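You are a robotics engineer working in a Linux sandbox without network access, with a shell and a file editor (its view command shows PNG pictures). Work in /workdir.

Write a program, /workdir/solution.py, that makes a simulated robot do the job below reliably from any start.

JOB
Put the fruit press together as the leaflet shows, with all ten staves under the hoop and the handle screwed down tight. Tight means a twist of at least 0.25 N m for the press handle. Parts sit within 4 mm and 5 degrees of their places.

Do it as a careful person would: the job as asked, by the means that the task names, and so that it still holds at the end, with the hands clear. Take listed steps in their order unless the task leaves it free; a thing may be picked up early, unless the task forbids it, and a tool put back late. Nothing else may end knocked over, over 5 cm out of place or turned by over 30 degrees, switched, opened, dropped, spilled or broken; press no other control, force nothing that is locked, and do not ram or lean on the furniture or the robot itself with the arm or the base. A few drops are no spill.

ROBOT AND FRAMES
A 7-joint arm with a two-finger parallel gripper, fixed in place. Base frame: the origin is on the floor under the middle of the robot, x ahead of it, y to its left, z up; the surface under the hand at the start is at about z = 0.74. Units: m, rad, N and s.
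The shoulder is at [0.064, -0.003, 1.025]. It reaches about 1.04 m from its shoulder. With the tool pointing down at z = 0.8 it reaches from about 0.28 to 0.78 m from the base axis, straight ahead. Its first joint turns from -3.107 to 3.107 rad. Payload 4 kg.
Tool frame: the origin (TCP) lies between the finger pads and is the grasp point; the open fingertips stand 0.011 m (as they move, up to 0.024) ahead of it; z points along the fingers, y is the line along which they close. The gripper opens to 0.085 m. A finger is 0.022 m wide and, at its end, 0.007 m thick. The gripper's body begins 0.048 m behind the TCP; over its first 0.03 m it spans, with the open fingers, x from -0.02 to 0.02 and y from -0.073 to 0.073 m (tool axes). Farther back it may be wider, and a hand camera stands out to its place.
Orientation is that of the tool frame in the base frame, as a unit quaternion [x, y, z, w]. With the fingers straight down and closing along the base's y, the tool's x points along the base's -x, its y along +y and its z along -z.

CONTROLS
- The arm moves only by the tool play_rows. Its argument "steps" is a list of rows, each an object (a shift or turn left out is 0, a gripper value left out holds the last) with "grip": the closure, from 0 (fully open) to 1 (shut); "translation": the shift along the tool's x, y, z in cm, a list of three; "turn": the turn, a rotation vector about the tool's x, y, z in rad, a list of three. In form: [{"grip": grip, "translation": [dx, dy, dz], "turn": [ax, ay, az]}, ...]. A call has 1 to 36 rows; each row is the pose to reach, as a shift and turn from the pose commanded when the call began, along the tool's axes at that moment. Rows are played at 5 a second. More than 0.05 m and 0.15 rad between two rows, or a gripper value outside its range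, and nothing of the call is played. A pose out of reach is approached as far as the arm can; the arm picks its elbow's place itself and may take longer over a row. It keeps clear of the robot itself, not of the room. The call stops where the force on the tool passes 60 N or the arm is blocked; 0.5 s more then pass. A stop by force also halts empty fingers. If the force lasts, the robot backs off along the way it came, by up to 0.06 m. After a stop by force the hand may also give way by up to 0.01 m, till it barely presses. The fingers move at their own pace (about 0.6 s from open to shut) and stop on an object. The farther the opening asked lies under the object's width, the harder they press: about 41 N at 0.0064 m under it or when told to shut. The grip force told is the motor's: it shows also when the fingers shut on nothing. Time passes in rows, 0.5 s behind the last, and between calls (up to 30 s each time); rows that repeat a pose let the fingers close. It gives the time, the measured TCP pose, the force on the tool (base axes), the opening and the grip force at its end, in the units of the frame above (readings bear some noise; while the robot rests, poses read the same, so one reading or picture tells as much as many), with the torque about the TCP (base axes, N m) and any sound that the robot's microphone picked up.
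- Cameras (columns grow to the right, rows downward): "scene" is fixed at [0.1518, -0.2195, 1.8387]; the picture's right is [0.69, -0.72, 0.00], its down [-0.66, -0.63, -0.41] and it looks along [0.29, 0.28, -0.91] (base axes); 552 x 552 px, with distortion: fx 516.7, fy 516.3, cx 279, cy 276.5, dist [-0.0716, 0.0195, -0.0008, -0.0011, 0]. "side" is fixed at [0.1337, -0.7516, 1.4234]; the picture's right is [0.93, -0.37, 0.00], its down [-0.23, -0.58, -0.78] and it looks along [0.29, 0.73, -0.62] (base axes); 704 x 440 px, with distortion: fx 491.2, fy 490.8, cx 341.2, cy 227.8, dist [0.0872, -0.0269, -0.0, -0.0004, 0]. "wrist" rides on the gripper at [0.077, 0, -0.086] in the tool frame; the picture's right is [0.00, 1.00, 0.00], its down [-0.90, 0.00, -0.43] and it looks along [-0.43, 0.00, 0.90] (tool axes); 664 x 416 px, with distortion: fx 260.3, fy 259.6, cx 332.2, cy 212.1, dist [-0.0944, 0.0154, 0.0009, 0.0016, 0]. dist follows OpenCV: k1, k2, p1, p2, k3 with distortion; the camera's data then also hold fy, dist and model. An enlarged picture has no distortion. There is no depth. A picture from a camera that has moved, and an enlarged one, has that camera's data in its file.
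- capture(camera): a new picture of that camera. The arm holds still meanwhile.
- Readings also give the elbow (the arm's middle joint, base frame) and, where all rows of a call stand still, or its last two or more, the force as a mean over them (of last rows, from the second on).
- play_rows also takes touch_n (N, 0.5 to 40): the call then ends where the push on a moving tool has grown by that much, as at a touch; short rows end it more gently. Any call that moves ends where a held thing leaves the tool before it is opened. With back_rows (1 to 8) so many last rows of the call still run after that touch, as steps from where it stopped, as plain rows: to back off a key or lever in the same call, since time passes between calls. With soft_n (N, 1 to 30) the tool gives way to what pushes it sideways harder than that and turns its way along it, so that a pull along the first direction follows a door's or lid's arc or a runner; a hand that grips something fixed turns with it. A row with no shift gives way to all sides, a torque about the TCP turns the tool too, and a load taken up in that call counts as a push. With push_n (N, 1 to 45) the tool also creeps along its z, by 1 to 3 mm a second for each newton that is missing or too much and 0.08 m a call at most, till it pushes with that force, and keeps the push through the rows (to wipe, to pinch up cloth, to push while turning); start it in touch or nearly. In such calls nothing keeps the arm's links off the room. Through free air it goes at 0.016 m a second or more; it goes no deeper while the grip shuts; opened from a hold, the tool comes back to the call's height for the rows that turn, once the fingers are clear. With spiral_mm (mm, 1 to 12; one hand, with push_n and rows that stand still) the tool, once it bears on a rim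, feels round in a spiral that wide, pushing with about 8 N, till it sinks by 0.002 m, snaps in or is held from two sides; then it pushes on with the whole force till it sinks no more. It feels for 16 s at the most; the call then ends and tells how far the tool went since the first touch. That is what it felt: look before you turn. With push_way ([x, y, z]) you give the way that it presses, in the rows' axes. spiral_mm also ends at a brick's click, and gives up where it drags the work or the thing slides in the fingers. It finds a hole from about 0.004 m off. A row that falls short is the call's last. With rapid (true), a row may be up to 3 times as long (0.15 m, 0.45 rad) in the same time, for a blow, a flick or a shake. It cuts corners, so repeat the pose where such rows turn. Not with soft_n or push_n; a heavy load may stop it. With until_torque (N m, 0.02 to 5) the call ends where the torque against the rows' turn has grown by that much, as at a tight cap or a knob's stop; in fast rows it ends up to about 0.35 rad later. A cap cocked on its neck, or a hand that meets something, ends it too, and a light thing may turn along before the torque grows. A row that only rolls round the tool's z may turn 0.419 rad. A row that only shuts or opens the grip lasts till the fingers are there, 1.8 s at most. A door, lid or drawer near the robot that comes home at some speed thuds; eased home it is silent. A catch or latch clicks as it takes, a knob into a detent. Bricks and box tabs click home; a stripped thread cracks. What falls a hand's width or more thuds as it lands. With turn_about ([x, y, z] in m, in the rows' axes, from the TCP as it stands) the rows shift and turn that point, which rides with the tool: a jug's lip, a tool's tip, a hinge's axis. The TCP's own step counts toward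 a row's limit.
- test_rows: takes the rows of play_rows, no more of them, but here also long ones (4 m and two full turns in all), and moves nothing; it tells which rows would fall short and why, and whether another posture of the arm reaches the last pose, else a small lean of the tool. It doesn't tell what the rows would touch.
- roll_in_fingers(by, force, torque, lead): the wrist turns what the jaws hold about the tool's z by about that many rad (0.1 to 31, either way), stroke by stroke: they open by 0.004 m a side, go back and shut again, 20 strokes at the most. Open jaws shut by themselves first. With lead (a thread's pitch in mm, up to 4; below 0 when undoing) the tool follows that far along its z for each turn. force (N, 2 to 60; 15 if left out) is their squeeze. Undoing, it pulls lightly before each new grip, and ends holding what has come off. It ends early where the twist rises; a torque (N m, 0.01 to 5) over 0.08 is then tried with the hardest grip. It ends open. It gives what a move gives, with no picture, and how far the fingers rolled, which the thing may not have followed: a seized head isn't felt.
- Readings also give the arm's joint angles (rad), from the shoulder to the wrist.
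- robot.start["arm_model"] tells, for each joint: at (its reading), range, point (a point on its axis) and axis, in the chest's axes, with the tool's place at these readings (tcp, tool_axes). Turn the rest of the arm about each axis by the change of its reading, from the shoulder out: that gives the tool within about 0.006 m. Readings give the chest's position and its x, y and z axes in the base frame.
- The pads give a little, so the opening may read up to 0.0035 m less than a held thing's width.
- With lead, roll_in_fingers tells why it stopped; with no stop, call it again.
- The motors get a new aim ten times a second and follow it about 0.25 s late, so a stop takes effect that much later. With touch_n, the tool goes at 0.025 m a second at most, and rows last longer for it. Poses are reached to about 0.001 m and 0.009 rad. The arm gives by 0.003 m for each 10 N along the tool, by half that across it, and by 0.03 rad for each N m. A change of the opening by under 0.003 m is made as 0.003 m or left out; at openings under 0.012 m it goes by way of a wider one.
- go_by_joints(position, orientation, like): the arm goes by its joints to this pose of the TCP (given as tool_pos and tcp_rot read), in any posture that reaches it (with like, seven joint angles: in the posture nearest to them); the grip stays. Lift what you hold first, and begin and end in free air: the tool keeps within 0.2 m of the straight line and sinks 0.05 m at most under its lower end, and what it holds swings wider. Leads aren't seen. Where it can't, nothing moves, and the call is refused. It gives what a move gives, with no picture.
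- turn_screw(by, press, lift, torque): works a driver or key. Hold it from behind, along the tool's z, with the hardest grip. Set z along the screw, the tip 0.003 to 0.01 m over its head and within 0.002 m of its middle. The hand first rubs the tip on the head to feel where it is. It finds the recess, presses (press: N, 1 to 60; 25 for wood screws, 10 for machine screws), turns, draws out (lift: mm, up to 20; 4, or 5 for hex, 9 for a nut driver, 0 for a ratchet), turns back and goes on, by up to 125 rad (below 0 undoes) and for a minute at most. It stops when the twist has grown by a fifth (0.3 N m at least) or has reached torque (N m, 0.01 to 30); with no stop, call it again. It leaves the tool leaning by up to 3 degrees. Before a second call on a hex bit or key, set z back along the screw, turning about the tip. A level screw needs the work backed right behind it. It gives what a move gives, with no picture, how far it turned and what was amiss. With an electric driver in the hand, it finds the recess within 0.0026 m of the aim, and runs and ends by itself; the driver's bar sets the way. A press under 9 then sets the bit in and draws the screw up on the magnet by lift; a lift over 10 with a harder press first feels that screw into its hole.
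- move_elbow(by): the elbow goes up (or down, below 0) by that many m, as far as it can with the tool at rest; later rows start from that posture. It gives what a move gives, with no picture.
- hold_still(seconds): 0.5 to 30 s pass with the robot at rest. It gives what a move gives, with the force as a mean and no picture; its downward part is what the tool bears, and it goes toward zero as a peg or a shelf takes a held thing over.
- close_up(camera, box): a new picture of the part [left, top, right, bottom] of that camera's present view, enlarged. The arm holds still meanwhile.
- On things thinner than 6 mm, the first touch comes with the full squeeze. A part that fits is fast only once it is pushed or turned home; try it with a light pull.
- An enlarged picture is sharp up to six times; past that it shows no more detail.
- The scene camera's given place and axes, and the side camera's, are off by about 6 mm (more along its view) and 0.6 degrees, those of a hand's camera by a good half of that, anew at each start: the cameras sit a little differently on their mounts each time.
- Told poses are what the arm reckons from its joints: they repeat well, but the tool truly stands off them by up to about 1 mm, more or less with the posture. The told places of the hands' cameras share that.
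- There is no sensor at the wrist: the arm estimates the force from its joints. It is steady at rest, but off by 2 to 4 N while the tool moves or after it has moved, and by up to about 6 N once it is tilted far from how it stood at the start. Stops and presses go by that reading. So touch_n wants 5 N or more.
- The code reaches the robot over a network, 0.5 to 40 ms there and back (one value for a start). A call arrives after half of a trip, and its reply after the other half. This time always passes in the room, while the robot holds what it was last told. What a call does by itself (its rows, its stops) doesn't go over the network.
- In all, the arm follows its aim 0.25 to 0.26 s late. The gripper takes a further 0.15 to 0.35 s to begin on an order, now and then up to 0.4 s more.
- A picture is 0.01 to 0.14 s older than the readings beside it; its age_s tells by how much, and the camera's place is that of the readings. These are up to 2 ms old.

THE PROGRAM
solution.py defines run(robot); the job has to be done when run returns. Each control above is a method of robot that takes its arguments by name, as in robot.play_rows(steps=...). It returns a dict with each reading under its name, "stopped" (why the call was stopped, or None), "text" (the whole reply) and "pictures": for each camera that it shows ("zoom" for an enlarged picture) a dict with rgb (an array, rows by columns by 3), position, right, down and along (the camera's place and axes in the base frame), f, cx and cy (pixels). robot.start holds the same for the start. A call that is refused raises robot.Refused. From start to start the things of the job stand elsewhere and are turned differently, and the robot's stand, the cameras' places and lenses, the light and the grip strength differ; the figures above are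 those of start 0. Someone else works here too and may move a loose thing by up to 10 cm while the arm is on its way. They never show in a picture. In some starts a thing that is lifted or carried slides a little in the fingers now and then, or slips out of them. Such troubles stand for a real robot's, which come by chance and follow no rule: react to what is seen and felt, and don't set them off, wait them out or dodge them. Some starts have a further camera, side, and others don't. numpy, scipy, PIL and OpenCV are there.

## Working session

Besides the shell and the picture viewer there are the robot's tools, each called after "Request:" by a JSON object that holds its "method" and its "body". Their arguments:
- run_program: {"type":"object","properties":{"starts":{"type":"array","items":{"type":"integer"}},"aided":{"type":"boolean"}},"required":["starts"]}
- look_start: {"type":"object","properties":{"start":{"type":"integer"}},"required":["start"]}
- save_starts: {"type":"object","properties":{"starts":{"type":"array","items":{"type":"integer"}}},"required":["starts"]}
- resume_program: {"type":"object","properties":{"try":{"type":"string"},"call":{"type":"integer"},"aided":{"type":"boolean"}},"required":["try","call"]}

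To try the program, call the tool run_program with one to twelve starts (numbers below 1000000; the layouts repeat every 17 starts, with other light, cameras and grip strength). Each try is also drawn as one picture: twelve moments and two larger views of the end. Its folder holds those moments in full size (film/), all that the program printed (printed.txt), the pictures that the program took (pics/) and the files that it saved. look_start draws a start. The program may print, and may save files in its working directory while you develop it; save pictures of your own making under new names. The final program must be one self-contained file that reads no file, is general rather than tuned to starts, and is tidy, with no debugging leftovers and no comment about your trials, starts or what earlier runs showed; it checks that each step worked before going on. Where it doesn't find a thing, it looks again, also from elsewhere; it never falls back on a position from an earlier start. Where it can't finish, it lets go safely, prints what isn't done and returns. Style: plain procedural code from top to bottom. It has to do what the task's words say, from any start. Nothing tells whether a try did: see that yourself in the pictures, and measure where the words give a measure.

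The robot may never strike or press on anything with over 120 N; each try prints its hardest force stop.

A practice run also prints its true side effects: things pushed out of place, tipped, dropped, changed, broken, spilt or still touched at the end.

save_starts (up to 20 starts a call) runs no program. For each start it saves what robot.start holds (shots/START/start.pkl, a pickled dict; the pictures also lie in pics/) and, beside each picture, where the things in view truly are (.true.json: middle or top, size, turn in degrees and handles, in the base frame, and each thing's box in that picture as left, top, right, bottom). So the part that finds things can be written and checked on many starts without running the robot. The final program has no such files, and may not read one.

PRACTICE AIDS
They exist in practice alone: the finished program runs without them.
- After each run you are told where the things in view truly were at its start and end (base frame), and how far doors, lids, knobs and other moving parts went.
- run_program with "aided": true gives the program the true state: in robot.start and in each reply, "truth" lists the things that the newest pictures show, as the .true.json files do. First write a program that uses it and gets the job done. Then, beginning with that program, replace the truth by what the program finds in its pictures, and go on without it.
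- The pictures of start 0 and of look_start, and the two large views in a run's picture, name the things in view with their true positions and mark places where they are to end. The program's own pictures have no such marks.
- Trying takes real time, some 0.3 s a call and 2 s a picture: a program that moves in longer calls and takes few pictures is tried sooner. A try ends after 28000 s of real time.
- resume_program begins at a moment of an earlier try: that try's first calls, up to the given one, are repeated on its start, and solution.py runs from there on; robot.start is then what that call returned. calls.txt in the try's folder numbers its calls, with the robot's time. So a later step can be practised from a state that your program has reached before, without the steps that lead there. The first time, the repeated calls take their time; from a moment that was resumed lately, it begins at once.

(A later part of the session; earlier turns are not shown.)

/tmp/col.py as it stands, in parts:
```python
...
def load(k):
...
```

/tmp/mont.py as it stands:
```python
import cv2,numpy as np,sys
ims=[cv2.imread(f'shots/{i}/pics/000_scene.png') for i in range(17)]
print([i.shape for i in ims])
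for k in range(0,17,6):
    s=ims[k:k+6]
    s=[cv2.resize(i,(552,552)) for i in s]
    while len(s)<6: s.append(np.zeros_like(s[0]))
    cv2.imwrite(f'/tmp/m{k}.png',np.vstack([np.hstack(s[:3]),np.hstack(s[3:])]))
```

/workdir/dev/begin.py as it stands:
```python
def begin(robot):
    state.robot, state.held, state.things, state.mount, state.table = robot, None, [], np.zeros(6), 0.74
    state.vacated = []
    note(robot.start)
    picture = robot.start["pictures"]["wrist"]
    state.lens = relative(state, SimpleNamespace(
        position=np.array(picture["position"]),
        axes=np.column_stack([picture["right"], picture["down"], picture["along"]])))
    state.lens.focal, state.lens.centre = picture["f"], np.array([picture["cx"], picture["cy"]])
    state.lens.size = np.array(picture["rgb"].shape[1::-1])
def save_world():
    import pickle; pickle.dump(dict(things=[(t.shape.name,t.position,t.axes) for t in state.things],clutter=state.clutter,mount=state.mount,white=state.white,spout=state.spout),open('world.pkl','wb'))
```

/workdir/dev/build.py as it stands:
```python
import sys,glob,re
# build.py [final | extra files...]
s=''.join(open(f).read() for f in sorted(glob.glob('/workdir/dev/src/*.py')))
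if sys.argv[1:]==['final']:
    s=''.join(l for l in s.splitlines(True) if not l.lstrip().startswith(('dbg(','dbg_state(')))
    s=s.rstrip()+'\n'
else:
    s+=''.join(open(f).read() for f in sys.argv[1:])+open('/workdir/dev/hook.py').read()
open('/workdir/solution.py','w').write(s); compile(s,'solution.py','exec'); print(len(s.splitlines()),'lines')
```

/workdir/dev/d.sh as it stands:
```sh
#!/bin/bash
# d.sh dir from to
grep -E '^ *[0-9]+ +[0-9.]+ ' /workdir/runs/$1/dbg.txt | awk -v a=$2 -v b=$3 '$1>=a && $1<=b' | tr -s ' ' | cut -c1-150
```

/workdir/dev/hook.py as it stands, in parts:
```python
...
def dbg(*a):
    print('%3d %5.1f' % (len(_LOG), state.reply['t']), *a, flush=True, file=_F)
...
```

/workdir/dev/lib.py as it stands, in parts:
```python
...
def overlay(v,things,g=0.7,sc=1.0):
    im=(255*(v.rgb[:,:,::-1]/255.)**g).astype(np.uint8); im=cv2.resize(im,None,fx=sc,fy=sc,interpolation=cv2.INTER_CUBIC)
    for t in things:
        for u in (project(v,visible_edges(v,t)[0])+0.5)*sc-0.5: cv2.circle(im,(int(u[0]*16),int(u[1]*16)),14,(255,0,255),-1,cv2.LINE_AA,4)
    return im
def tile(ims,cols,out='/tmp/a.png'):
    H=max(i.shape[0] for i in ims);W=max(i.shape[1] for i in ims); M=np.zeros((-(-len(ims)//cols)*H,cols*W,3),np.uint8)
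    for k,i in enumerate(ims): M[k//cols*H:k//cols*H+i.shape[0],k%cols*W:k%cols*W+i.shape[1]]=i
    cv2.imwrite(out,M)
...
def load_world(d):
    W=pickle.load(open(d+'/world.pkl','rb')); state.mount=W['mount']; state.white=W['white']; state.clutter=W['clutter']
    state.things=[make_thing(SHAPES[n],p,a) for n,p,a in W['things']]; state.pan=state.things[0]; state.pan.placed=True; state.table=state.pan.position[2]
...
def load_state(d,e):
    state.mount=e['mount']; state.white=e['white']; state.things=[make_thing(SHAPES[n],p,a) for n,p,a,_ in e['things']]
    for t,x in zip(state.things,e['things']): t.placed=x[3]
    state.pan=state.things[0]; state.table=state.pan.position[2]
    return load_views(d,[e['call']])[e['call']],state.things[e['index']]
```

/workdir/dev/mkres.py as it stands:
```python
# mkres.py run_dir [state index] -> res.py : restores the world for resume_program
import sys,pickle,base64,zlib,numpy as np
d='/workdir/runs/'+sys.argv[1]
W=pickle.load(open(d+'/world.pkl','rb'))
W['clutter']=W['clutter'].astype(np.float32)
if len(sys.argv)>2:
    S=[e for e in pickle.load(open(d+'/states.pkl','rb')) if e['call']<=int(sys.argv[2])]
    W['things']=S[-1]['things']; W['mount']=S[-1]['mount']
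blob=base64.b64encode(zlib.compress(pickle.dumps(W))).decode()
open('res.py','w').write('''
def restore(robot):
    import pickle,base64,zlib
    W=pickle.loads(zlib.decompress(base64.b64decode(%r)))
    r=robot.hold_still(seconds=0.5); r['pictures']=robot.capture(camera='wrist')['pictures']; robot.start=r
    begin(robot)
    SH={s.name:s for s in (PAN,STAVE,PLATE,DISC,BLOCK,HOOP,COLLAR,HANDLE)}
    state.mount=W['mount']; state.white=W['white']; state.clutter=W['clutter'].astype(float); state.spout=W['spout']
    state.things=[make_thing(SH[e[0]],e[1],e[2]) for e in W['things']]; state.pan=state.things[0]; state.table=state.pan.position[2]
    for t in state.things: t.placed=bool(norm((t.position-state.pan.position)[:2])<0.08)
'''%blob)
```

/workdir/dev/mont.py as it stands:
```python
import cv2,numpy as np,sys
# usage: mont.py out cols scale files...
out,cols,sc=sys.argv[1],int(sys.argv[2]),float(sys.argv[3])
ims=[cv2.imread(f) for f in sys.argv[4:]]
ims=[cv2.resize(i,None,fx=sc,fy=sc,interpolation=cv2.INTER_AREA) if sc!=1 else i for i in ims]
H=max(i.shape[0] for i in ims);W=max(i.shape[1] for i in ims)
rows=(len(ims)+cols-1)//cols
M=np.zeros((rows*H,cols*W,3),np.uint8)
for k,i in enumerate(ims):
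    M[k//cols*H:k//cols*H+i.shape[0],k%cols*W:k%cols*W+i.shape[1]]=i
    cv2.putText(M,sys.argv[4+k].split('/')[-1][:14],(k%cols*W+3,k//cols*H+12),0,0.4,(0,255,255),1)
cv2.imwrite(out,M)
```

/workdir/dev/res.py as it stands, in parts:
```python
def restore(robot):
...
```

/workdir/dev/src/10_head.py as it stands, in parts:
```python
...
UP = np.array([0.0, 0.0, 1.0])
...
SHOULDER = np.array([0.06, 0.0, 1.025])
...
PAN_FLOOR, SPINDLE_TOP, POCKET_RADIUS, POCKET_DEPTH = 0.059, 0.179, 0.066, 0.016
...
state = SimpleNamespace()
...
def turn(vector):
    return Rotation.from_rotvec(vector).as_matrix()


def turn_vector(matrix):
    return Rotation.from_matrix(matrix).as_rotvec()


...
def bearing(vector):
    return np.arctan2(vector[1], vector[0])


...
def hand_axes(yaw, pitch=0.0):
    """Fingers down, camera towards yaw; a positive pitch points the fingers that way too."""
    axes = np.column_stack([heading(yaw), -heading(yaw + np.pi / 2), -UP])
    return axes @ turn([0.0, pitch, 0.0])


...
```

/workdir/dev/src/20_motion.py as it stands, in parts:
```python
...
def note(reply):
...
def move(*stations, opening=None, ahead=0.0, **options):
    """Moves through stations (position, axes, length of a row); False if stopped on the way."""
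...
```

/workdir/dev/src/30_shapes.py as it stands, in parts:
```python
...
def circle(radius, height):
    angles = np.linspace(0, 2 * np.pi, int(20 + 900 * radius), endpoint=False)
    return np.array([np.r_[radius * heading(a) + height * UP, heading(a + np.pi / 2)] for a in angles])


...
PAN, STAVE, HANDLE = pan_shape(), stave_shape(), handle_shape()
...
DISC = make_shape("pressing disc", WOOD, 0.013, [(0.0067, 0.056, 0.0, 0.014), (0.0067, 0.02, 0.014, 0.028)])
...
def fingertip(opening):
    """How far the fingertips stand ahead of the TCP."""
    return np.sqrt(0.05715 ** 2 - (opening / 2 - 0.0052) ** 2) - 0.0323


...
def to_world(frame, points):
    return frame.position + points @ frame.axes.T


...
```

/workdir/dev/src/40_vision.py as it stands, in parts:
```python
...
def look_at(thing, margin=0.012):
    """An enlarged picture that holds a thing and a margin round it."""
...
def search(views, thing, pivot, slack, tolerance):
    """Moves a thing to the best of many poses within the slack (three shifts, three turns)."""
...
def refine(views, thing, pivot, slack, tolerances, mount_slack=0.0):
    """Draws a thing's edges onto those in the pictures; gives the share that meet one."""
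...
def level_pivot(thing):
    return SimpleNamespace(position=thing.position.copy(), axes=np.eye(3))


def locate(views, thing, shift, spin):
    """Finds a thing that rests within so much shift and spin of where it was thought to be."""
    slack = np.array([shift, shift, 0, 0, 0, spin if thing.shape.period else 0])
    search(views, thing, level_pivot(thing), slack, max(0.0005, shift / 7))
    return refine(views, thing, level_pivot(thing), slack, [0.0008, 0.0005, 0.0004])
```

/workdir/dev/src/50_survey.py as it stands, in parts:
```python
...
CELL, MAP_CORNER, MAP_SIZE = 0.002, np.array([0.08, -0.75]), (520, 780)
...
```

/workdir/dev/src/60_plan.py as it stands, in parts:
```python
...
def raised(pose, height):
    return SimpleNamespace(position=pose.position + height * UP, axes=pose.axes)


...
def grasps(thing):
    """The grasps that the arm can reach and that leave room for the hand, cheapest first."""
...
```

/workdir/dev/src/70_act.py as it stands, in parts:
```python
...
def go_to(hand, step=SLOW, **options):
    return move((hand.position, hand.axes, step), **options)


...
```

```bash
cd /workdir; cat runs/013_start26/dbg.txt | tr -s ' ' | cut -c1-200
```

```text
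 5 528.6 pick handle [0.4956 0.2475 0.7404] [-0.2556 -0.1615 0. ] 0.83
 7 532.3 grip 0.032 23.1 [1.0138 0.1985 0.3323] [0.2, -0.4, 0.6]
 10 537.4 held [-0.3494 -0.1927 1.1621] [-0.0003 0.0159 0.0091] 0.84
 11 537.4 panshift [0.0111 0.193 0. ] 0.8
 [call 13 stopped: stopped in row 16: the force on the tool changed by as much as was asked; the commanded pose now lies on the row's line, as far along as the tool got]
 13 542.7 touch False [-0.5626 0.1067 -8.0875] [0.13 0.16 0.11] [ 0.9 -0.3 -2. ]
 16 544.9 handle [-0.4052 -0.1833 -8.4506] [-0.0136 -0.0004 0.9999] 0.263430131302934 0.9606299212598425
 18 548.2 grip 0.032 [ 0.1376 -0.357 -0.6379] [-0.07 0.16 0.02] [ 0.3 1.5 -0.6]
 19 549.9 turn 0.789 [ 0.0376 -1.457 -0.8379] [0.09 0.3 0.15] [ 1.5 -2.4 3.7] -0.66 0.032
 20 551.6 turn 0.786 [-0.8624 -2.157 -1.2379] [ 0.05 -0.03 0.01] [-2.8 -2.1 5.9] -1.354 0.032
 21 553.2 turn 0.783 [-1.7624 -2.157 -1.3379] [-0.07 0.11 0.13] [-3.7 -2.4 4.3] -2.051 0.032
 22 554.9 turn 0.784 [-2.4624 -0.857 -1.9379] [0.07 0.04 0.07] [-4.9 -1.3 5.8] -2.737 0.032
 25 557.6 handle [-0.4781 -0.7212 -8.9888] [0.0373 0.0017 0.9993] -2.8714398202695826 0.937007874015748
 28 566.5 grip 0.032 [-0.0624 -0.357 0.0003] [-0.04 0.01 0.06] [0.2 0.2 0.6]
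 29 568.2 turn 0.788 [-0.2624 -1.357 -0.2997] [0.05 0.28 0.12] [-2.4 -2.1 5.8] -0.614 0.032
 30 569.9 turn 0.787 [-0.8624 -1.957 -0.5997] [-0.07 0.39 0. ] [-2.9 -3.6 5.2] -1.312 0.032
 31 571.5 turn 0.785 [-1.9624 -1.557 -0.9997] [-0.03 0.11 0.02] [-4.9 -1.8 4. ] -2.011 0.032
 32 573.2 turn 0.782 [-2.0624 -0.957 -1.0997] [-0.04 0.3 0.2 ] [-5.4 -1.5 5.4] -2.697 0.032
 35 575.9 handle [ 0.369 -0.8598 -10.0002] [0.0203 0.0045 0.9998] 0.2812784297945277 0.9133858267716536
 38 584.8 grip 0.032 [-0.1624 -0.257 -0.5883] [-0.06 0.24 0.06] [ 1.2 -3. 0.6]
 39 586.5 turn 0.782 [-0.3624 -1.357 -0.9883] [-0.07 0.15 0.15] [-1.3 -3.7 6.2] -0.578 0.032
 40 588.1 turn 0.79 [-1.1624 -1.857 -1.1883] [-0.06 0.05 0.11] [-1.7 -4.4 6.1] -1.278 0.032
 41 589.9 turn 0.783 [-1.9624 -1.557 -1.4883] [-0.16 0.21 0.02] [-3.2 -2.7 3.7] -1.969 0.032
 42 591.6 turn 0.78 [-2.1624 -0.657 -2.1883] [0. 0.42 0.01] [-2.8 -2.7 4.8] -2.653 0.032
 45 594.2 handle [ -0.4929 -0.9824 -10.4306] [0.0361 0.0078 0.9993] -2.841679421988471 0.8740157480314961
 48 603.0 grip 0.032 [-0.3624 -0.257 -0.158 ] [0.02 0.08 0.1 ] [ 0.5 -0.7 0.3]
 49 604.7 turn 0.786 [-0.4624 -1.057 -0.558 ] [0.01 0.19 0.07] [-1.2 -2.4 5.8] -0.546 0.032
 50 606.4 turn 0.789 [-0.8624 -1.657 -0.658 ] [-0.06 0.3 0.06] [-0.9 -2.3 5.4] -1.243 0.032
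 51 608.0 turn 0.787 [-1.8624 -1.557 -1.258 ] [ 0.03 0.24 -0.01] [-3.1 -3.2 4.3] -1.937 0.032
 52 609.8 turn 0.784 [-2.3624 -0.857 -1.658 ] [ 0.05 0.25 -0.01] [-3.6 -1.7 4.8] -2.621 0.032
 55 612.5 handle [ 0.3579 -0.5416 -11.749 ] [0.0203 0.0021 0.9998] 0.3083816446604026 0.905511811023622
 58 622.1 grip 0.032 [ 0.0376 -0.157 -0.4395] [ 0.05 0.31 -0.01] [ 2.2 -0.5 -0.2]
 59 623.8 turn 0.792 [-0.0624 -1.457 -0.8395] [-0.12 0.28 -0.02] [-0.6 -1.5 4.2] -0.511 0.032
 60 626.1 turn 0.788 [-1.0624 -2.057 -1.2395] [-0.03 0.17 0.08] [-0.9 -3.6 5.2] -1.206 0.032
 61 627.8 turn 0.786 [-1.7624 -1.957 -1.6395] [-0.09 0.26 0.13] [-2.6 -2. 5.6] -1.902 0.032
 62 629.4 turn 0.781 [-2.6624 -1.057 -1.5395] [ 0.09 0.13 -0.08] [-3.7 -1.7 5.6] -2.588 0.032
 65 632.8 handle [ -0.0532 -0.973 -12.3541] [0.0271 0.0096 0.9996] -2.8304571420125875 0.9448818897637795
 68 641.6 grip 0.032 [ 0.3376 -0.257 0.0655] [0.04 0.33 0.2 ] [ 3. -2.8 -0.7]
 69 643.3 turn 0.786 [ 0.0376 -1.157 -0.4345] [-0.18 0.2 0.12] [-1.1 -3.8 4.9] -0.496 0.032
 70 645.0 turn 0.783 [-0.8624 -1.957 -0.4345] [-0.19 0.23 0.14] [-2. -4.6 6.5] -1.19 0.032
 71 646.6 turn 0.785 [-1.8624 -1.957 -0.7345] [-0.03 0.31 0.09] [-4.2 -5.3 6.9] -1.883 0.032
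 72 648.3 turn 0.786 [-2.0624 -0.757 -1.5345] [0.02 0.2 0.09] [-3.8 -3.9 3. ] -2.566 0.032
 75 651.0 handle [ 0.6895 -0.4075 -13.9327] [ 0.0144 -0.0035 0.9999] 0.3415546896837012 0.8818897637795275
 78 659.7 grip 0.032 [ 0.0376 -0.257 -0.3559] [-0.11 0.14 0.02] [0.8 0.5 0. ]
 79 661.4 turn 0.781 [-0.0624 -1.557 -0.5559] [-0.07 0.33 0.03] [ 0.9 -2.2 4.9] -0.456 0.032
 80 663.2 turn 0.788 [-0.7624 -2.057 -0.7559] [-0.13 0.02 -0.01] [-1.6 -1.8 3.8] -1.155 0.032
 81 664.8 turn 0.783 [-1.9624 -1.957 -1.2559] [-0.18 0.28 0.08] [-3.5 -2.2 6. ] -1.838 0.032
 82 666.5 turn 0.789 [-2.2624 -1.157 -1.6559] [-0.17 0.32 0.05] [-5.1 -0.9 6.2] -2.527 0.032
 85 669.2 handle [ 0.0999 -0.724 -14.4779] [0.0252 0.0072 0.9997] -2.7917409585156028 0.8976377952755905
 88 677.4 grip 0.032 [-0.3624 -0.257 0.0894] [-0.11 0.33 0.06] [-1.1 -0.5 1. ]
 89 679.1 turn 0.785 [-0.7624 -0.957 -0.0106] [-0.21 0.29 0.08] [-2. -1.9 3.8] -0.452 0.032
 90 680.8 turn 0.785 [-1.1624 -1.457 -0.3106] [0.04 0.12 0.04] [-2.1 -1.9 4.3] -1.147 0.032
 91 682.5 turn 0.787 [-1.5624 -1.457 -0.8106] [0.01 0.21 0.14] [-3.6 -3. 4.9] -1.84 0.032
 92 684.2 turn 0.778 [-1.8624 -0.957 -1.1106] [-0.03 0.26 -0.03] [-4.3 -1.6 4.1] -2.51 0.032
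 95 686.9 handle [ 0.5242 -0.441 -15.6993] [0.0177 0.004 0.9998] 0.3639132711181953 0.9291338582677166
 98 695.6 grip 0.032 [0.4376 0.043 0.6107] [-0.18 0.06 0.16] [ 0.5 0.4 -1.2]
 99 697.3 turn 0.777 [ 0.4376 -1.257 -0.9893] [-0.14 0.42 0.38] [ 2.4 -3.3 2.4] -0.424 0.0312
 [call 100 stopped: stopped in row 4: the torque grew by the amount asked; the commanded pose is now the measured one]
100 699.1 turn 0.665 [-1.4624 0.243 -2.8893] [ 0.04 0.09 -0.14] [ 0.9 0.5 -0.7] -1.016 0.0316
 [call 101 stopped: stopped in row 6: the torque grew by the amount asked; the commanded pose is now the measured one]
101 700.6 more 0.056 [-1.2624 -0.557 -2.6893] [-0.07 0.53 -0.09] [1.1 1.1 0.6] -1.065 0.0316
102 701.6 still [-0.11 0.5 0.01] [ 2.3 0.6 -0.2]
 [call 103 stopped: stopped in row 2: the torque grew by the amount asked; the commanded pose is now the measured one]
103 702.5 more 0.003 [-1.2624 -0.557 -2.7893] [0.04 0.06 0.05] [1.2 0.5 0. ] -1.066 0.0316
104 703.5 still [0.09 0.04 0.02] [0.4 0.4 0. ]
 [call 105 stopped: stopped in row 2: the torque grew by the amount asked; the commanded pose is now the measured one]
105 704.3 more 0.003 [-1.2624 -0.557 -2.7893] [0.11 0.42 0.06] [ 1.4 -0.2 0.1] -1.068 0.0316
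106 705.3 still [-0.03 0.6 0.17] [ 2.3 -0.1 -0.3]
109 707.5 handle [ 0.0081 0.137 -15.3343] [0.008 0.0035 1. ] -1.0854899961816593 0.6587301587301587
```

```bash
cd /workdir && python3 - <<'EOF'
import pickle,numpy as np,glob,re
st,L=pickle.load(open('runs/013_start26/log.pkl','rb'))
for i in (98,99,100,102,105):
    print(i+1,[l for l in L[i][2]['text'].split('\n') if not re.match(r'(tool_pos|tcp_rot|chest|elbow|joint)',l)])
keys=set()
for d in glob.glob('runs/011_*'):
    st,L=pickle.load(open(d+'/log.pkl','rb'))
    T=np.array([l[2]['ft_torque'] for l in L if l[0]=='play_rows' and l[2]['tool_pos'][2]>0.97]); print(d,T.mean(0).round(2),T.std(0).round(2),np.median([l[2]['grasp_force'] for l in L if l[0]=='play_rows' and l[2]['grasp_force']>5]))
    for n,l in enumerate(L):
        keys|=set(l[2])
        if 'sound' in l[2]['text'] or 'heard' in l[2]['text']: print('  ',n+1,[x for x in l[2]['text'].split('\n') if 'sound' in x or 'heard' in x])
print(keys)
print([j['range'] for j in st['arm_model']['joints']] if 'joints' in st['arm_model'] else st['arm_model'])
EOF
cd runs/013_start26/pics; ls *.png | tr '\n' ' '; python3 ../../../dev/mont.py /tmp/a.png 2 1 $(ls *zoom.png | tail -12 | sed -n '3p;10p;11p;12p')
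```

```text
99 ['t: 697.3', 'ft_force: [2.4, -3.3, 2.4]', 'ft_torque: [-0.14, 0.42, 0.38]', 'width: 0.0312', 'grasp_force: 23.2']
100 ['t: 699.1', 'ft_force: [0.9, 0.5, -0.7]', 'ft_torque: [0.04, 0.09, -0.14]', 'width: 0.0316', 'grasp_force: 22.3', 'stopped in row 4: the torque grew by the amount asked; the commanded pose is now the measured one']
101 ['t: 700.6', 'ft_force: [1.1, 1.1, 0.6]', 'ft_torque: [-0.07, 0.53, -0.09]', 'width: 0.0316', 'grasp_force: 22.3', 'stopped in row 6: the torque grew by the amount asked; the commanded pose is now the measured one']
103 ['t: 702.5', 'ft_force: [1.2, 0.5, 0.0]', 'ft_torque: [0.04, 0.06, 0.05]', 'width: 0.0316', 'grasp_force: 22.2', 'stopped in row 2: the torque grew by the amount asked; the commanded pose is now the measured one']
106 ['t: 705.3', 'ft_force: [2.3, -0.1, -0.3]', 'mean force: [1.63, -0.19, -0.12]', 'ft_torque: [-0.03, 0.6, 0.17]', 'width: 0.0316', 'grasp_force: 22.5']
runs/011_start25 [-0.03 -0.1  -0.05] [0.12 0.1  0.1 ] 26.85
runs/011_start26 [ 0.06  0.16 -0.  ] [0.13 0.12 0.09] 22.8
runs/011_start13 [-0.21 -0.06 -0.  ] [0.09 0.11 0.13] 37.7
runs/011_start27 [-0.15 -0.03 -0.1 ] [0.13 0.13 0.1 ] 32.8
runs/011_start0 [-0.15 -0.06 -0.04] [0.16 0.17 0.1 ] 40.7
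   238 ['heard: thud']
runs/011_start24 [-0.05  0.03 -0.02] [0.14 0.15 0.11] 22.8
{'2.94 times; it has an f, cx and cy of its own', '2.59 times; it has an f, cx and cy of its own', '1.39 times; it has an f, cx and cy of its own', 'ft_force', '3.73 times; it has an f, cx and cy of its own', 'stopped in row 10', '2.42 times; it has an f, cx and cy of its own', '2.41 times; it has an f, cx and cy of its own', '1.34 times; it has an f, cx and cy of its own', '3.36 times; it has an f, cx and cy of its own', '1.36 times; it has an f, cx and cy of its own', '2.15 times; it has an f, cx and cy of its own', '3.88 times; it has an f, cx and cy of its own', 'the tool went since the first touch', '3.79 times; it has an f, cx and cy of its own', '1.63 times; it has an f, cx and cy of its own', '2.01 times; it has an f, cx and cy of its own', '1.76 times; it has an f, cx and cy of its own', '1.26 times; it has an f, cx and cy of its own', '1.79 times; it has an f, cx and cy of its own', '3.44 times; it has an f, cx and cy of its own', '1.62 times; it has an f, cx and cy of its own', 'stopped in row 8', '1.61 times; it has an f, cx and cy of its own', '1.81 times; it has an f, cx and cy of its own', 'heard', '2.49 times; it has an f, cx and cy of its own', '1.50 times; it has an f, cx and cy of its own', '1.12 times; it has an f, cx and cy of its own', '2.33 times; it has an f, cx and cy of its own', '3.92 times; it has an f, cx and cy of its own', '2.38 times; it has an f, cx and cy of its own', '3.35 times; it has an f, cx and cy of its own', '1.42 times; it has an f, cx and cy of its own', '2.60 times; it has an f, cx and cy of its own', 'text', 'ft_torque', '2.68 times; it has an f, cx and cy of its own', '1.41 times; it has an f, cx and cy of its own', '3.18 times; it has an f, cx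 and cy of its own', '1.90 times; it has an f, cx and cy of its own', '3.55 times; it has an f, cx and cy of its own', 'mean force', '3.66 times; it has an f, cx and cy of its own', '3.47 times; it has an f, cx and cy of its own', 'chest position', '1.09 times; it has an f, cx and cy of its own', '1.30 times; it has an f, cx and cy of its own', 'stopped in row 9', '3.46 times; it has an f, cx and cy of its own', '1.24 times; it has an f, cx and cy of its own', '3.67 times; it has an f, cx and cy of its own', '1.91 times; it has an f, cx and cy of its own', '3.13 times; it has an f, cx and cy of its own', '1.06 times; it has an f, cx and cy of its own', '2.54 times; it has an f, cx and cy of its own', '2.77 times; it has an f, cx and cy of its own', '1.98 times; it has an f, cx and cy of its own', '1.31 times; it has an f, cx and cy of its own', '3.48 times; it has an f, cx and cy of its own', '1.44 times; it has an f, cx and cy of its own', '2.72 times; it has an f, cx and cy of its own', 'stopped in row 1', '3.32 times; it has an f, cx and cy of its own', '3.23 times; it has an f, cx and cy of its own', '2.34 times; it has an f, cx and cy of its own', '3.93 times; it has an f, cx and cy of its own', '3.58 times; it has an f, cx and cy of its own', '1.47 times; it has an f, cx and cy of its own', '3.08 times; it has an f, cx and cy of its own', '2.97 times; it has an f, cx and cy of its own', '1.60 times; it has an f, cx and cy of its own', '1.71 times; it has an f, cx and cy of its own', '3.83 times; it has an f, cx and cy of its own', '3.63 times; it has an f, cx and cy of its own', '3.57 times; it has an f, cx and cy of its own', '3.09 times; it has an f, cx and cy of its own', '1.37 times; it has an f, cx and cy of its own', '1.58 times; it has an f, cx and cy of its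 own', '2.16 times; it has an f, cx and cy of its own', '3.20 times; it has an f, cx and cy of its own', '1.49 times; it has an f, cx and cy of its own', '3.89 times; it has an f, cx and cy of its own', '2.71 times; it has an f, cx and cy of its own', '2.56 times; it has an f, cx and cy of its own', '1.84 times; it has an f, cx and cy of its own', '3.45 times; it has an f, cx and cy of its own', 'elbow', '1.77 times; it has an f, cx and cy of its own', '2.04 times; it has an f, cx and cy of its own', '1.59 times; it has an f, cx and cy of its own', '1.33 times; it has an f, cx and cy of its own', '2.48 times; it has an f, cx and cy of its own', '3.80 times; it has an f, cx and cy of its own', '1.28 times; it has an f, cx and cy of its own', '2.93 times; it has an f, cx and cy of its own', '0.85 times; it has an f, cx and cy of its own', '1.78 times; it has an f, cx and cy of its own', '3.41 times; it has an f, cx and cy of its own', '3.11 times; it has an f, cx and cy of its own', '3.54 times; it has an f, cx and cy of its own', '2.35 times; it has an f, cx and cy of its own', '3.74 times; it has an f, cx and cy of its own', '2.40 times; it has an f, cx and cy of its own', '2.00 times; it has an f, cx and cy of its own', '2.14 times; it has an f, cx and cy of its own', '3.77 times; it has an f, cx and cy of its own', '1.43 times; it has an f, cx and cy of its own', '3.70 times; it has an f, cx and cy of its own', '2.03 times; it has an f, cx and cy of its own', 'joint angles', '2.57 times; it has an f, cx and cy of its own', '3.60 times; it has an f, cx and cy of its own', '1.25 times; it has an f, cx and cy of its own', 'chest axes', '3.90 times; it has an f, cx and cy of its own', '3.14 times; it has an f, cx and cy of its own', 'pictures', '2.12 times; it has an f, cx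 and cy of its own', '3.56 times; it has an f, cx and cy of its own', 't', '1.53 times; it has an f, cx and cy of its own', '2.55 times; it has an f, cx and cy of its own', 'stopped', '3.51 times; it has an f, cx and cy of its own', '2.65 times; it has an f, cx and cy of its own', '2.39 times; it has an f, cx and cy of its own', '1.75 times; it has an f, cx and cy of its own', '1.83 times; it has an f, cx and cy of its own', '2.51 times; it has an f, cx and cy of its own', '2.53 times; it has an f, cx and cy of its own', '1.52 times; it has an f, cx and cy of its own', '2.98 times; it has an f, cx and cy of its own', 'tcp_rot', '2.02 times; it has an f, cx and cy of its own', '3.91 times; it has an f, cx and cy of its own', 'width', '1.27 times; it has an f, cx and cy of its own', '2.50 times; it has an f, cx and cy of its own', '2.37 times; it has an f, cx and cy of its own', '1.46 times; it has an f, cx and cy of its own', '3.69 times; it has an f, cx and cy of its own', '1.10 times; it has an f, cx and cy of its own', '2.13 times; it has an f, cx and cy of its own', '2.11 times; it has an f, cx and cy of its own', '2.58 times; it has an f, cx and cy of its own', 'tool_pos', '2.73 times; it has an f, cx and cy of its own', '1.80 times; it has an f, cx and cy of its own', 'grasp_force', '2.95 times; it has an f, cx and cy of its own', '1.29 times; it has an f, cx and cy of its own', 'stopped in row 13', '1.74 times; it has an f, cx and cy of its own', '3.22 times; it has an f, cx and cy of its own', '1.07 times; it has an f, cx and cy of its own', 'stopped in row 12', '2.52 times; it has an f, cx and cy of its own', '1.35 times; it has an f, cx and cy of its own', '2.96 times; it has an f, cx and cy of its own', '2.30 times; it has an f, cx and cy of its own', '1.51 times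; it has an f, cx and cy of its own', "joints allow a turn about the tool's z of"}
{'at': [0.83741, 0.20979, 0.01082, 1.54846, -0.00244, 1.38265, 2.31535], 'range': [[-3.05433, 3.05433], [-2.19911, 2.19911], [-3.05433, 3.05433], [0.03491, 2.53073], [-3.05433, 3.05433], [-2.04204, 2.04204], [-3.05433, 3.05433]], 'point': [[0.06, 0.0, -0.1284], [0.064, -0.0036, 0.0], [0.0981, 0.0247, 0.2058], [0.1227, 0.0615, 0.4115], [0.2568, 0.2165, 0.3727], [0.3272, 0.2931, 0.3529], [0.3271, 0.2933, 0.1855]], 'axis': [[0.0, 0.0, 1.0], [-0.7429, 0.6694, 0.0], [-0.1394, -0.1547, -0.9781], [-0.7357, 0.6773, -0.0023], [-0.6657, -0.7225, 0.1864], [-0.7354, 0.6776, 0.0001], [-0.0003, -0.0005, 1.0]], 'slides': [False, False, False, False, False, False, False], 'tcp': [0.3271, 0.2934, 0.0434], 'tool_axes': [[-1.0, -0.0001, -0.0003], [-0.0001, 1.0, 0.0005], [0.0003, 0.0005, -1.0]]}
339_zoom.png 341_wrist.png 344_zoom.png 349_zoom.png 350_zoom.png 355_zoom.png 365_zoom.png 375_zoom.png 386_zoom.png 396_zoom.png 407_zoom.png 418_zoom.png 428_zoom.png 439_zoom.png 453_zoom.png 
```

View /tmp/a.png

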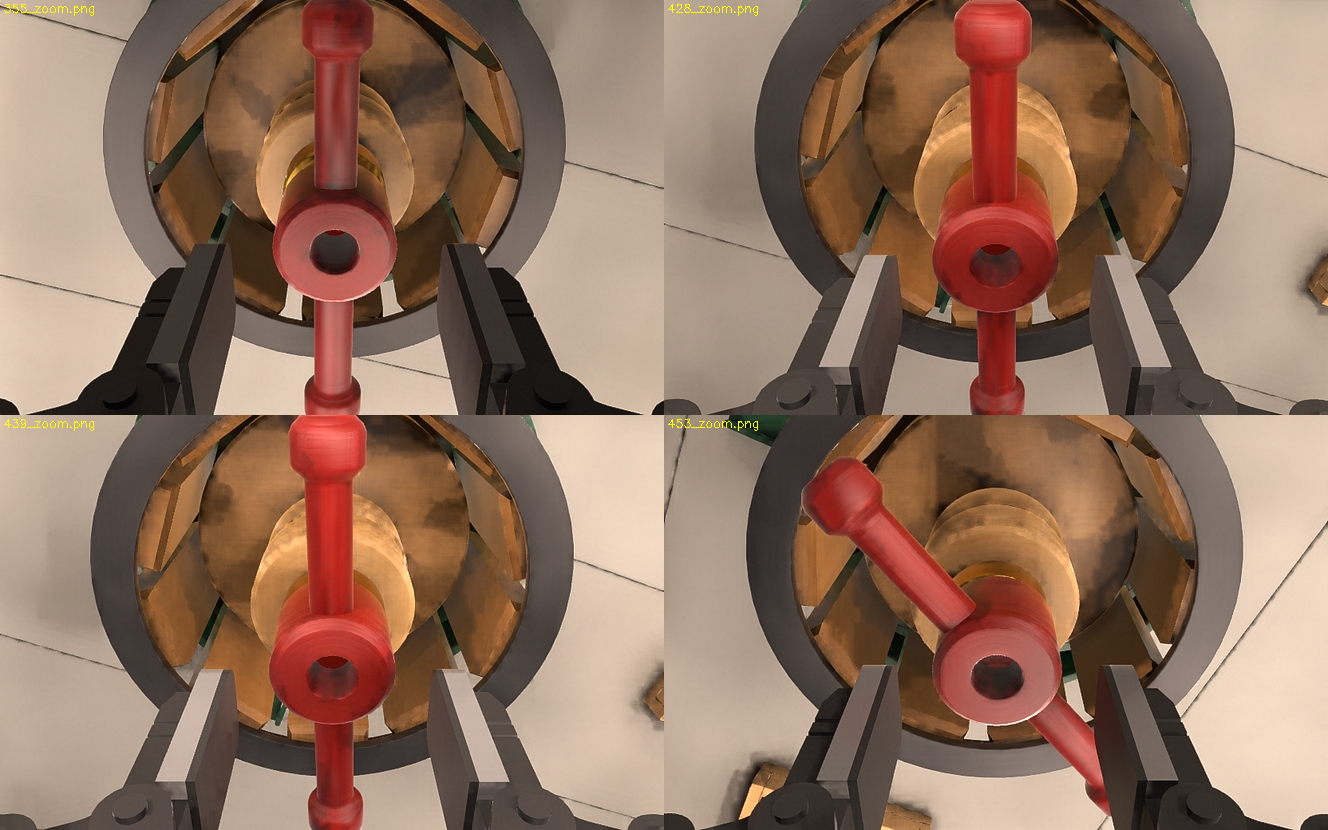

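```bash
cd /workdir/dev && head -2 ../runs/013_start26/calls.txt; tail -4 ../runs/013_start26/calls.txt; cat > h2.py <<'EOF'
def twist(n=4):
    return np.mean([note(state.robot.hold_still(seconds=0.5))['ft_torque'][2] for _ in range(n)])
def run(robot):
    restore(robot)
    thing=[t for t in state.things if t.shape is HANDLE][0]
    thing.position=state.pan.position+(SPINDLE_TOP-0.0153)*UP; thing.axes=turn(UP*(-1.085+0.75)); thing.placed=True
    az=bearing(thing.position-SHOULDER)
    def where():
        view=look_at(thing); slack=np.array([0.001,0.001,0.002,0.02,0.02,0.2])
        search([view],thing,level_pivot(thing),slack,0.0007)
        q=refine([view],thing,level_pivot(thing),slack,[0.001,0.0007,0.0005,0.0004])
        dbg('handle',(thing.position-state.pan.position)*1000,thing.axes[:,2],bearing(thing.axes[:,0]),q)
    p=thing.position+(0.005+fingertip(0.066))*UP
    move((p+0.035*UP,hand_axes(bearing(thing.axes[:,0])),0.02),opening=0.066)
    where()
    yaw=bearing(thing.axes[:,0])-np.pi/2+0.46+0.12
    move((p+0.035*UP,hand_axes(yaw),0.02),(p,hand_axes(yaw),0.005))
    dbg('base',twist(6)); a0=state.axes; cmd=0
    for k in range(30):
        d=0.03 if k<3 else 0.015 if k<14 else 0.03
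        r=note(robot.play_rows(steps=[{"turn":[0,0,d]}])); cmd+=d
        t=twist(2)
        dbg(round(cmd,3),round(turn_vector(a0.T@state.axes)[2],4),round(t,2),r.get('heard'),r['stopped'],r['width'],r['ft_force'])
        if r.get('heard') or r['stopped'] or t>4.5: break
    note(robot.play_rows(steps=[{"turn":[0,0,-0.15]},{"turn":[0,0,-0.25]}]))
    go_to(raised(state,0.035)); where()
EOF
python3 build.py begin.py res.py h2.py
```

```text
1 4.5 s play_rows
2 5.2 s play_rows
404 706.4 s play_rows
405 707.5 s play_rows
406 707.6 s close_up
407 709.0 s play_rows
1005 lines
```

Request:
{"method": "resume_program", "body": {"try": "013_start26", "call": 406}}

```text
start 26: the program ran to its end; ended at 765 s after 56 calls; force stops 0; side effects: none; picture: runs/014_start26/film.png
truly, at the start (base frame, m): oak stave middle [0.587, 0.2, 0.787], turned -4.0 degrees; oak stave middle [0.699, 0.477, 0.787], turned 119.0 degrees; oak stave middle [0.683, 0.245, 0.787], turned 85.0 degrees; oak stave middle [0.525, 0.598, 0.787], turned 114.0 degrees; oak stave middle [0.673, 0.529, 0.787], turned 6.0 degrees; oak stave middle [0.42, 0.566, 0.787], turned 68.0 degrees; oak stave middle [0.705, 0.286, 0.787], turned 23.0 degrees; oak stave middle [0.416, 0.666, 0.787], turned -4.0 degrees; oak stave middle [0.687, 0.184, 0.787], turned -31.0 degrees; oak stave middle [0.632, 0.259, 0.787], turned -124.0 degrees; drain plate middle [0.346, -0.128, 0.749], turned -3.0 degrees; pressing disc middle [0.635, -0.169, 0.754], turned -87.0 degrees; pressure block middle [0.371, 0.273, 0.752], turned 73.0 degrees; pressure block middle [0.35, 0.518, 0.752], turned 14.0 degrees; basket hoop middle [0.766, 0.057, 0.749], turned 174.0 degrees; thrust collar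 middle [0.499, -0.137, 0.746], turned -77.0 degrees
truly, at the end (base frame, m): oak stave middle [0.46, 0.07, 0.83], turned -18.0 degrees; oak stave middle [0.56, -0.003, 0.83], turned 126.0 degrees; oak stave middle [0.561, 0.103, 0.83], turned 54.0 degrees; oak stave middle [0.522, -0.015, 0.831], turned 90.0 degrees; oak stave middle [0.585, 0.07, 0.83], turned 18.0 degrees; oak stave middle [0.483, -0.003, 0.83], turned 54.0 degrees; oak stave middle [0.585, 0.029, 0.83], turned -18.0 degrees; oak stave middle [0.46, 0.029, 0.83], turned 18.0 degrees; oak stave middle [0.483, 0.103, 0.83], turned -54.0 degrees; oak stave middle [0.522, 0.116, 0.83], turned -90.0 degrees; drain plate middle [0.521, 0.05, 0.808], turned -2.0 degrees; pressing disc middle [0.521, 0.05, 0.831], turned -74.0 degrees; pressure block middle [0.522, 0.051, 0.857], turned 59.0 degrees; pressure block middle [0.523, 0.05, 0.881], turned -45.0 degrees; basket hoop middle [0.523, 0.05, 0.873], turned 174.0 degrees; thrust collar middle [0.523, 0.05, 0.899], turned -64.0 degrees
real 338 cpu 1
```

```bash
cd /workdir; cat runs/014_start26/dbg.txt | tr -s ' ' | cut -c1-200
```

```text
 4 710.3 handle [ -0.5075 0.042 163.5768] [-0.0092 0.0155 0.9998] -0.44790471083361866 0.8976377952755905
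 11 720.4 base 0.115
 14 723.1 0.03 0.0297 0.02 None None 0.0664 [0.5, -0.4, 0.2]
 17 725.8 0.06 0.0638 0.02 None None 0.0664 [0.1, -0.8, -0.6]
 20 728.5 0.09 0.0892 0.09 None None 0.0664 [1.0, -2.0, 0.2]
 23 731.3 0.105 0.1062 0.12 None None 0.0664 [1.0, -3.1, 1.5]
 26 734.0 0.12 0.1161 0.18 None None 0.0668 [0.7, -2.3, 1.0]
 29 736.7 0.135 0.1231 0.58 None None 0.0672 [1.2, -2.9, -0.1]
 32 739.4 0.15 0.1316 0.72 None None 0.0672 [0.0, -4.1, 0.8]
 35 742.8 0.165 0.1443 0.98 None None 0.0656 [0.7, -4.1, 0.2]
 38 746.1 0.18 0.1684 0.52 None None 0.0672 [-1.0, -3.5, 0.9]
 41 749.3 0.195 0.1938 0.71 None None 0.0656 [0.1, -3.2, 0.4]
 44 752.6 0.21 0.2066 0.38 None None 0.0652 [-4.8, -4.7, 2.2]
 47 755.8 0.225 0.2207 0.62 None None 0.0652 [-1.7, -4.2, 1.7]
 50 759.3 0.24 0.2094 0.55 None None 0.07 [-3.0, -2.4, 1.7]
 [call 51 stopped: stopped in row 1: the held thing left the tool; the commanded pose is now the measured one]
 53 762.8 0.255 0.2292 0.46 None stopped in row 1: the held thing left the tool; the commanded pose is now the measured one 0.0648 [-1.4, -2.3, 2.9]
 56 765.4 handle [ 0.5849 -0.0053 164.385 ] [-0.0078 0.0078 0.9999] -0.611778087403407 0.8968253968253969
```

```bash
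cd /workdir
dev/d.sh 011_start0 53 60; dev/d.sh 011_start0 60 100 | grep -E 'disc'; dev/d.sh 011_start0 225 300| head -20; echo; dev/d.sh 011_start27 280 320 | grep -E 'collar|TROU'; echo; dev/d.sh 011_start25 38 100 | grep -vE 'held|panshift' | head -40
cat > /tmp/t10.py <<'EOF'
exec(open('/workdir/dev/lib.py').read())
ims=[]
for d,c in (('011_start0',56),('011_start27',284)):
    d='/workdir/runs/'+d
    e=[e for e in pickle.load(open(d+'/states.pkl','rb')) if e['call']==c][0]
    v,t=load_state(d,e); ims.append(overlay(v,[t])); print(locate([v],t,0.005,0.1),t.position); ims.append(overlay(v,[t]))
tile(ims,2)
EOF
python3 /tmp/t10.py
```

```text
 54 98.8 after [0.4111 0.142 0.693 ] [-0.0016 0.0021 0.0028] 0.98
 54 98.8 plan pressing disc 0.68 pitch 0.0 gap 0.022
 56 104.4 pick pressing disc [ 0.6905 -0.2353 0.7401] [-4.8676 0.1281 0. ] 0.17
 56 104.4 TROUBLE the pressing disc is not where it was seen t: 104.4
 83 129.2 pressing disc [0.89 0.41 0.41 0.39 0.37 0.32 0.31 0.28]
 83 129.2 plan pressing disc 0.68 pitch 0.0 gap 0.022
 85 148.0 pick pressing disc [ 0.6247 -0.2303 0.7401] [-1.714 0.0794 0. ] 0.8
225 391.6 held [ 0.3012 0.7539 -1.517 ] [-0.0094 -0.0015 0.0018] 0.93
227 395.6 panshift [-0.2194 -0.2325 0. ] 0.96
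228 395.6 held [ 0.2639 -0.0659 -0.0692] [0.003 0.0013 0.0052] 0.98
228 395.6 over [ 0.4546 0.1692 21.7824] [-0.0006 -0.0016 -0.007 ]
229 398.5 down True [-0.1659 0.2867 2.1821] [0.0026 0.0016 0.0032] [0.2, -0.4, 4.2] 
232 401.5 after [-1.9728 1.9572 2.0519] [0.0171 0.0214 0.0036] 1.0
232 401.5 plan stave 0.21 pitch 0.0 gap 0.0
234 405.3 pick stave [0.4231 0.1087 0.7401] [-0.6306 -0.4106 0. ] 0.99
236 408.9 grip 0.0121 40.8 [-0.541 0.3185 0.9038] [0.5, 0.6, 1.4]
238 413.4 TROUBLE the arm was stopped on its way t: 413.4
265 437.4 hoop [0.79]
265 437.4 pressing disc []
265 437.4 drain plate []
265 437.4 handle [0.87 0.45 0.45]
265 437.4 block []
265 437.4 collar [0.96]
265 437.4 stave [0.89]
265 437.4 plan stave 0.29 pitch 0.2 gap 0.0
268 453.6 pick stave [0.658 0.4782 0.7401] [-0.8841 -0.6806 0. ] 0.97
270 457.2 grip 0.0121 41.8 [-0.5333 0.5834 -0.1864] [-0.9, 1.6, -0.5]

281 500.9 plan collar 0.16 pitch 0.0 gap 0.004
284 507.8 pick collar [ 0.5214 -0.5418 0.7404] [3.0723 2.3576 0. ] 0.15
284 507.8 TROUBLE the collar is not where it was seen t: 507.8
311 533.1 collar [0.89 0.54 0.48 0.46 0.43 0.4 0.35 0.27]
311 533.1 plan collar 0.15 pitch 0.0 gap 0.004
313 547.0 pick collar [ 0.5447 -0.4804 0.7404] [-0.4344 1.6921 0. ] 1.0

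 38 48.3 pan [ 0.5229 -0.0019 0.7393] 0.3133891513451818 0.9255874673629243 [-1.032 2.38 3.4877 -7.8805 -5.8061 -1.1528]
 38 48.3 hoop [0.77]
 38 48.3 pressing disc [0.92 0.38 0.36 0.34 0.31 0.3 0.3 0.26]
 38 48.3 drain plate [0.9 0.15 0.13 0.09 0.08 0.07]
 38 48.3 handle [0.88 0.33 0.31]
 38 48.3 block [0.95 0.94 0.45 0.44 0.44 0.44 0.43 0.41 0.4 ]
 38 48.3 collar [0.93 0.27]
 38 48.3 stave [0.91 0.9 0.89 0.89 0.89 0.88 0.88 0.88 0.88 0.83 0.49 0.46 0.46 0.45 0.44 0.43 0.42 0.41 0.41 0.4 0.34 0.32 0.31 0.31 0.28 0.23]
 38 48.3 plan drain plate 0.85 pitch 0.5 gap 0.0
 41 77.5 pick drain plate [ 0.4934 -0.2912 0.7393] [-0.6913 0.0881 0. ] 0.91
 43 81.7 grip 0.0296 27.0 [ 0.1789 -0.2033 0.8096] [1.0, 0.1, 0.0]
 49 88.3 over [ 0.938 -0.5008 124.8887] [-0.0005 -0.0014 -0.0027]
 51 96.9 down True [-0.6581 0.7541 0.9166] [ 0.0068 0.0011 -0.0001] [0.0, 0.3, -1.4] 
 54 99.5 after [-0.3579 0.0301 1.0967] [-0.0076 -0.0017 0.0037] 0.93
 54 99.5 TROUBLE the hand cannot get at the pressing disc t: 99.5
 81 125.2 hoop [0.79]
 81 125.2 pressing disc [0.9 0.39 0.37 0.31 0.31 0.3 0.29 0.25]
 81 125.2 drain plate []
 81 125.2 handle [0.87 0.4 0.3 ]
 81 125.2 block [0.97 0.93 0.47 0.47 0.47 0.45 0.44 0.43 0.42]
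 81 125.2 collar [0.94 0.36]
 81 125.2 stave [0.92 0.92 0.91 0.9 0.9 0.89 0.88 0.87 0.87 0.84 0.53 0.46 0.44 0.44 0.42 0.41 0.41 0.38 0.34 0.34 0.32 0.32 0.3 0.29 0.26 0.13]
 81 125.2 TROUBLE the hand cannot get at the pressing disc t: 125.2
0.15555555555555556 [ 0.6855 -0.2349  0.7401]
0.12244897959183673 [ 0.526  -0.5414  0.7404]
```

View /tmp/a.png

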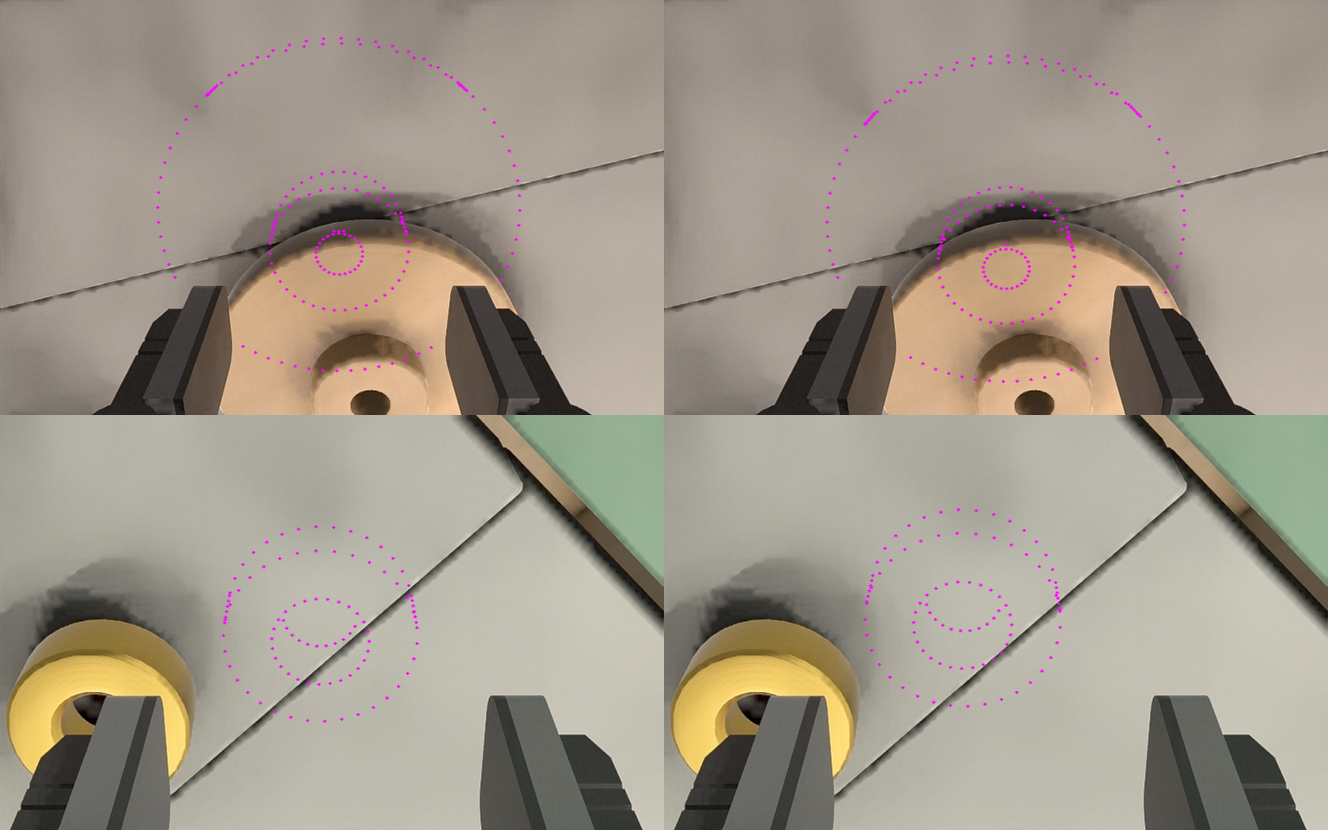

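```bash
cd /workdir && cat > /tmp/t11.py <<'EOF'
exec(open('/workdir/dev/lib.py').read())
d='/workdir/runs/011_start25'
load_world(d); state.spout=0; state.vacated=[]
t=[t for t in state.things if t.shape is DISC][0]; print(t.position)
g=grasps(t); print(len(g),[(round(x.cost,2),round(np.arcsin(x.axes[2,0]),2)) for x in g])
im=np.full((780,520,3),255,np.uint8)
def px(p): return tuple(((p[:2]-MAP_CORNER)/CELL).astype(int))
for p in state.clutter: cv2.circle(im,px(p),1,(0,0,255) if p[2]>0.78 else (0,160,255),-1)
for t in state.things:
    for p in to_world(t,t.shape.hull): cv2.circle(im,px(p),0,(0,0,0),-1)
cv2.imwrite('/tmp/b.png',im[::-1])
s=cv2.imread(d+'/film/'+sorted(os.listdir(d+'/film'))[0]); tile([im[::-1],s],2)
EOF
python3 /tmp/t11.py
```

```text
[ 0.7523 -0.2166  0.7393]
0 []
```

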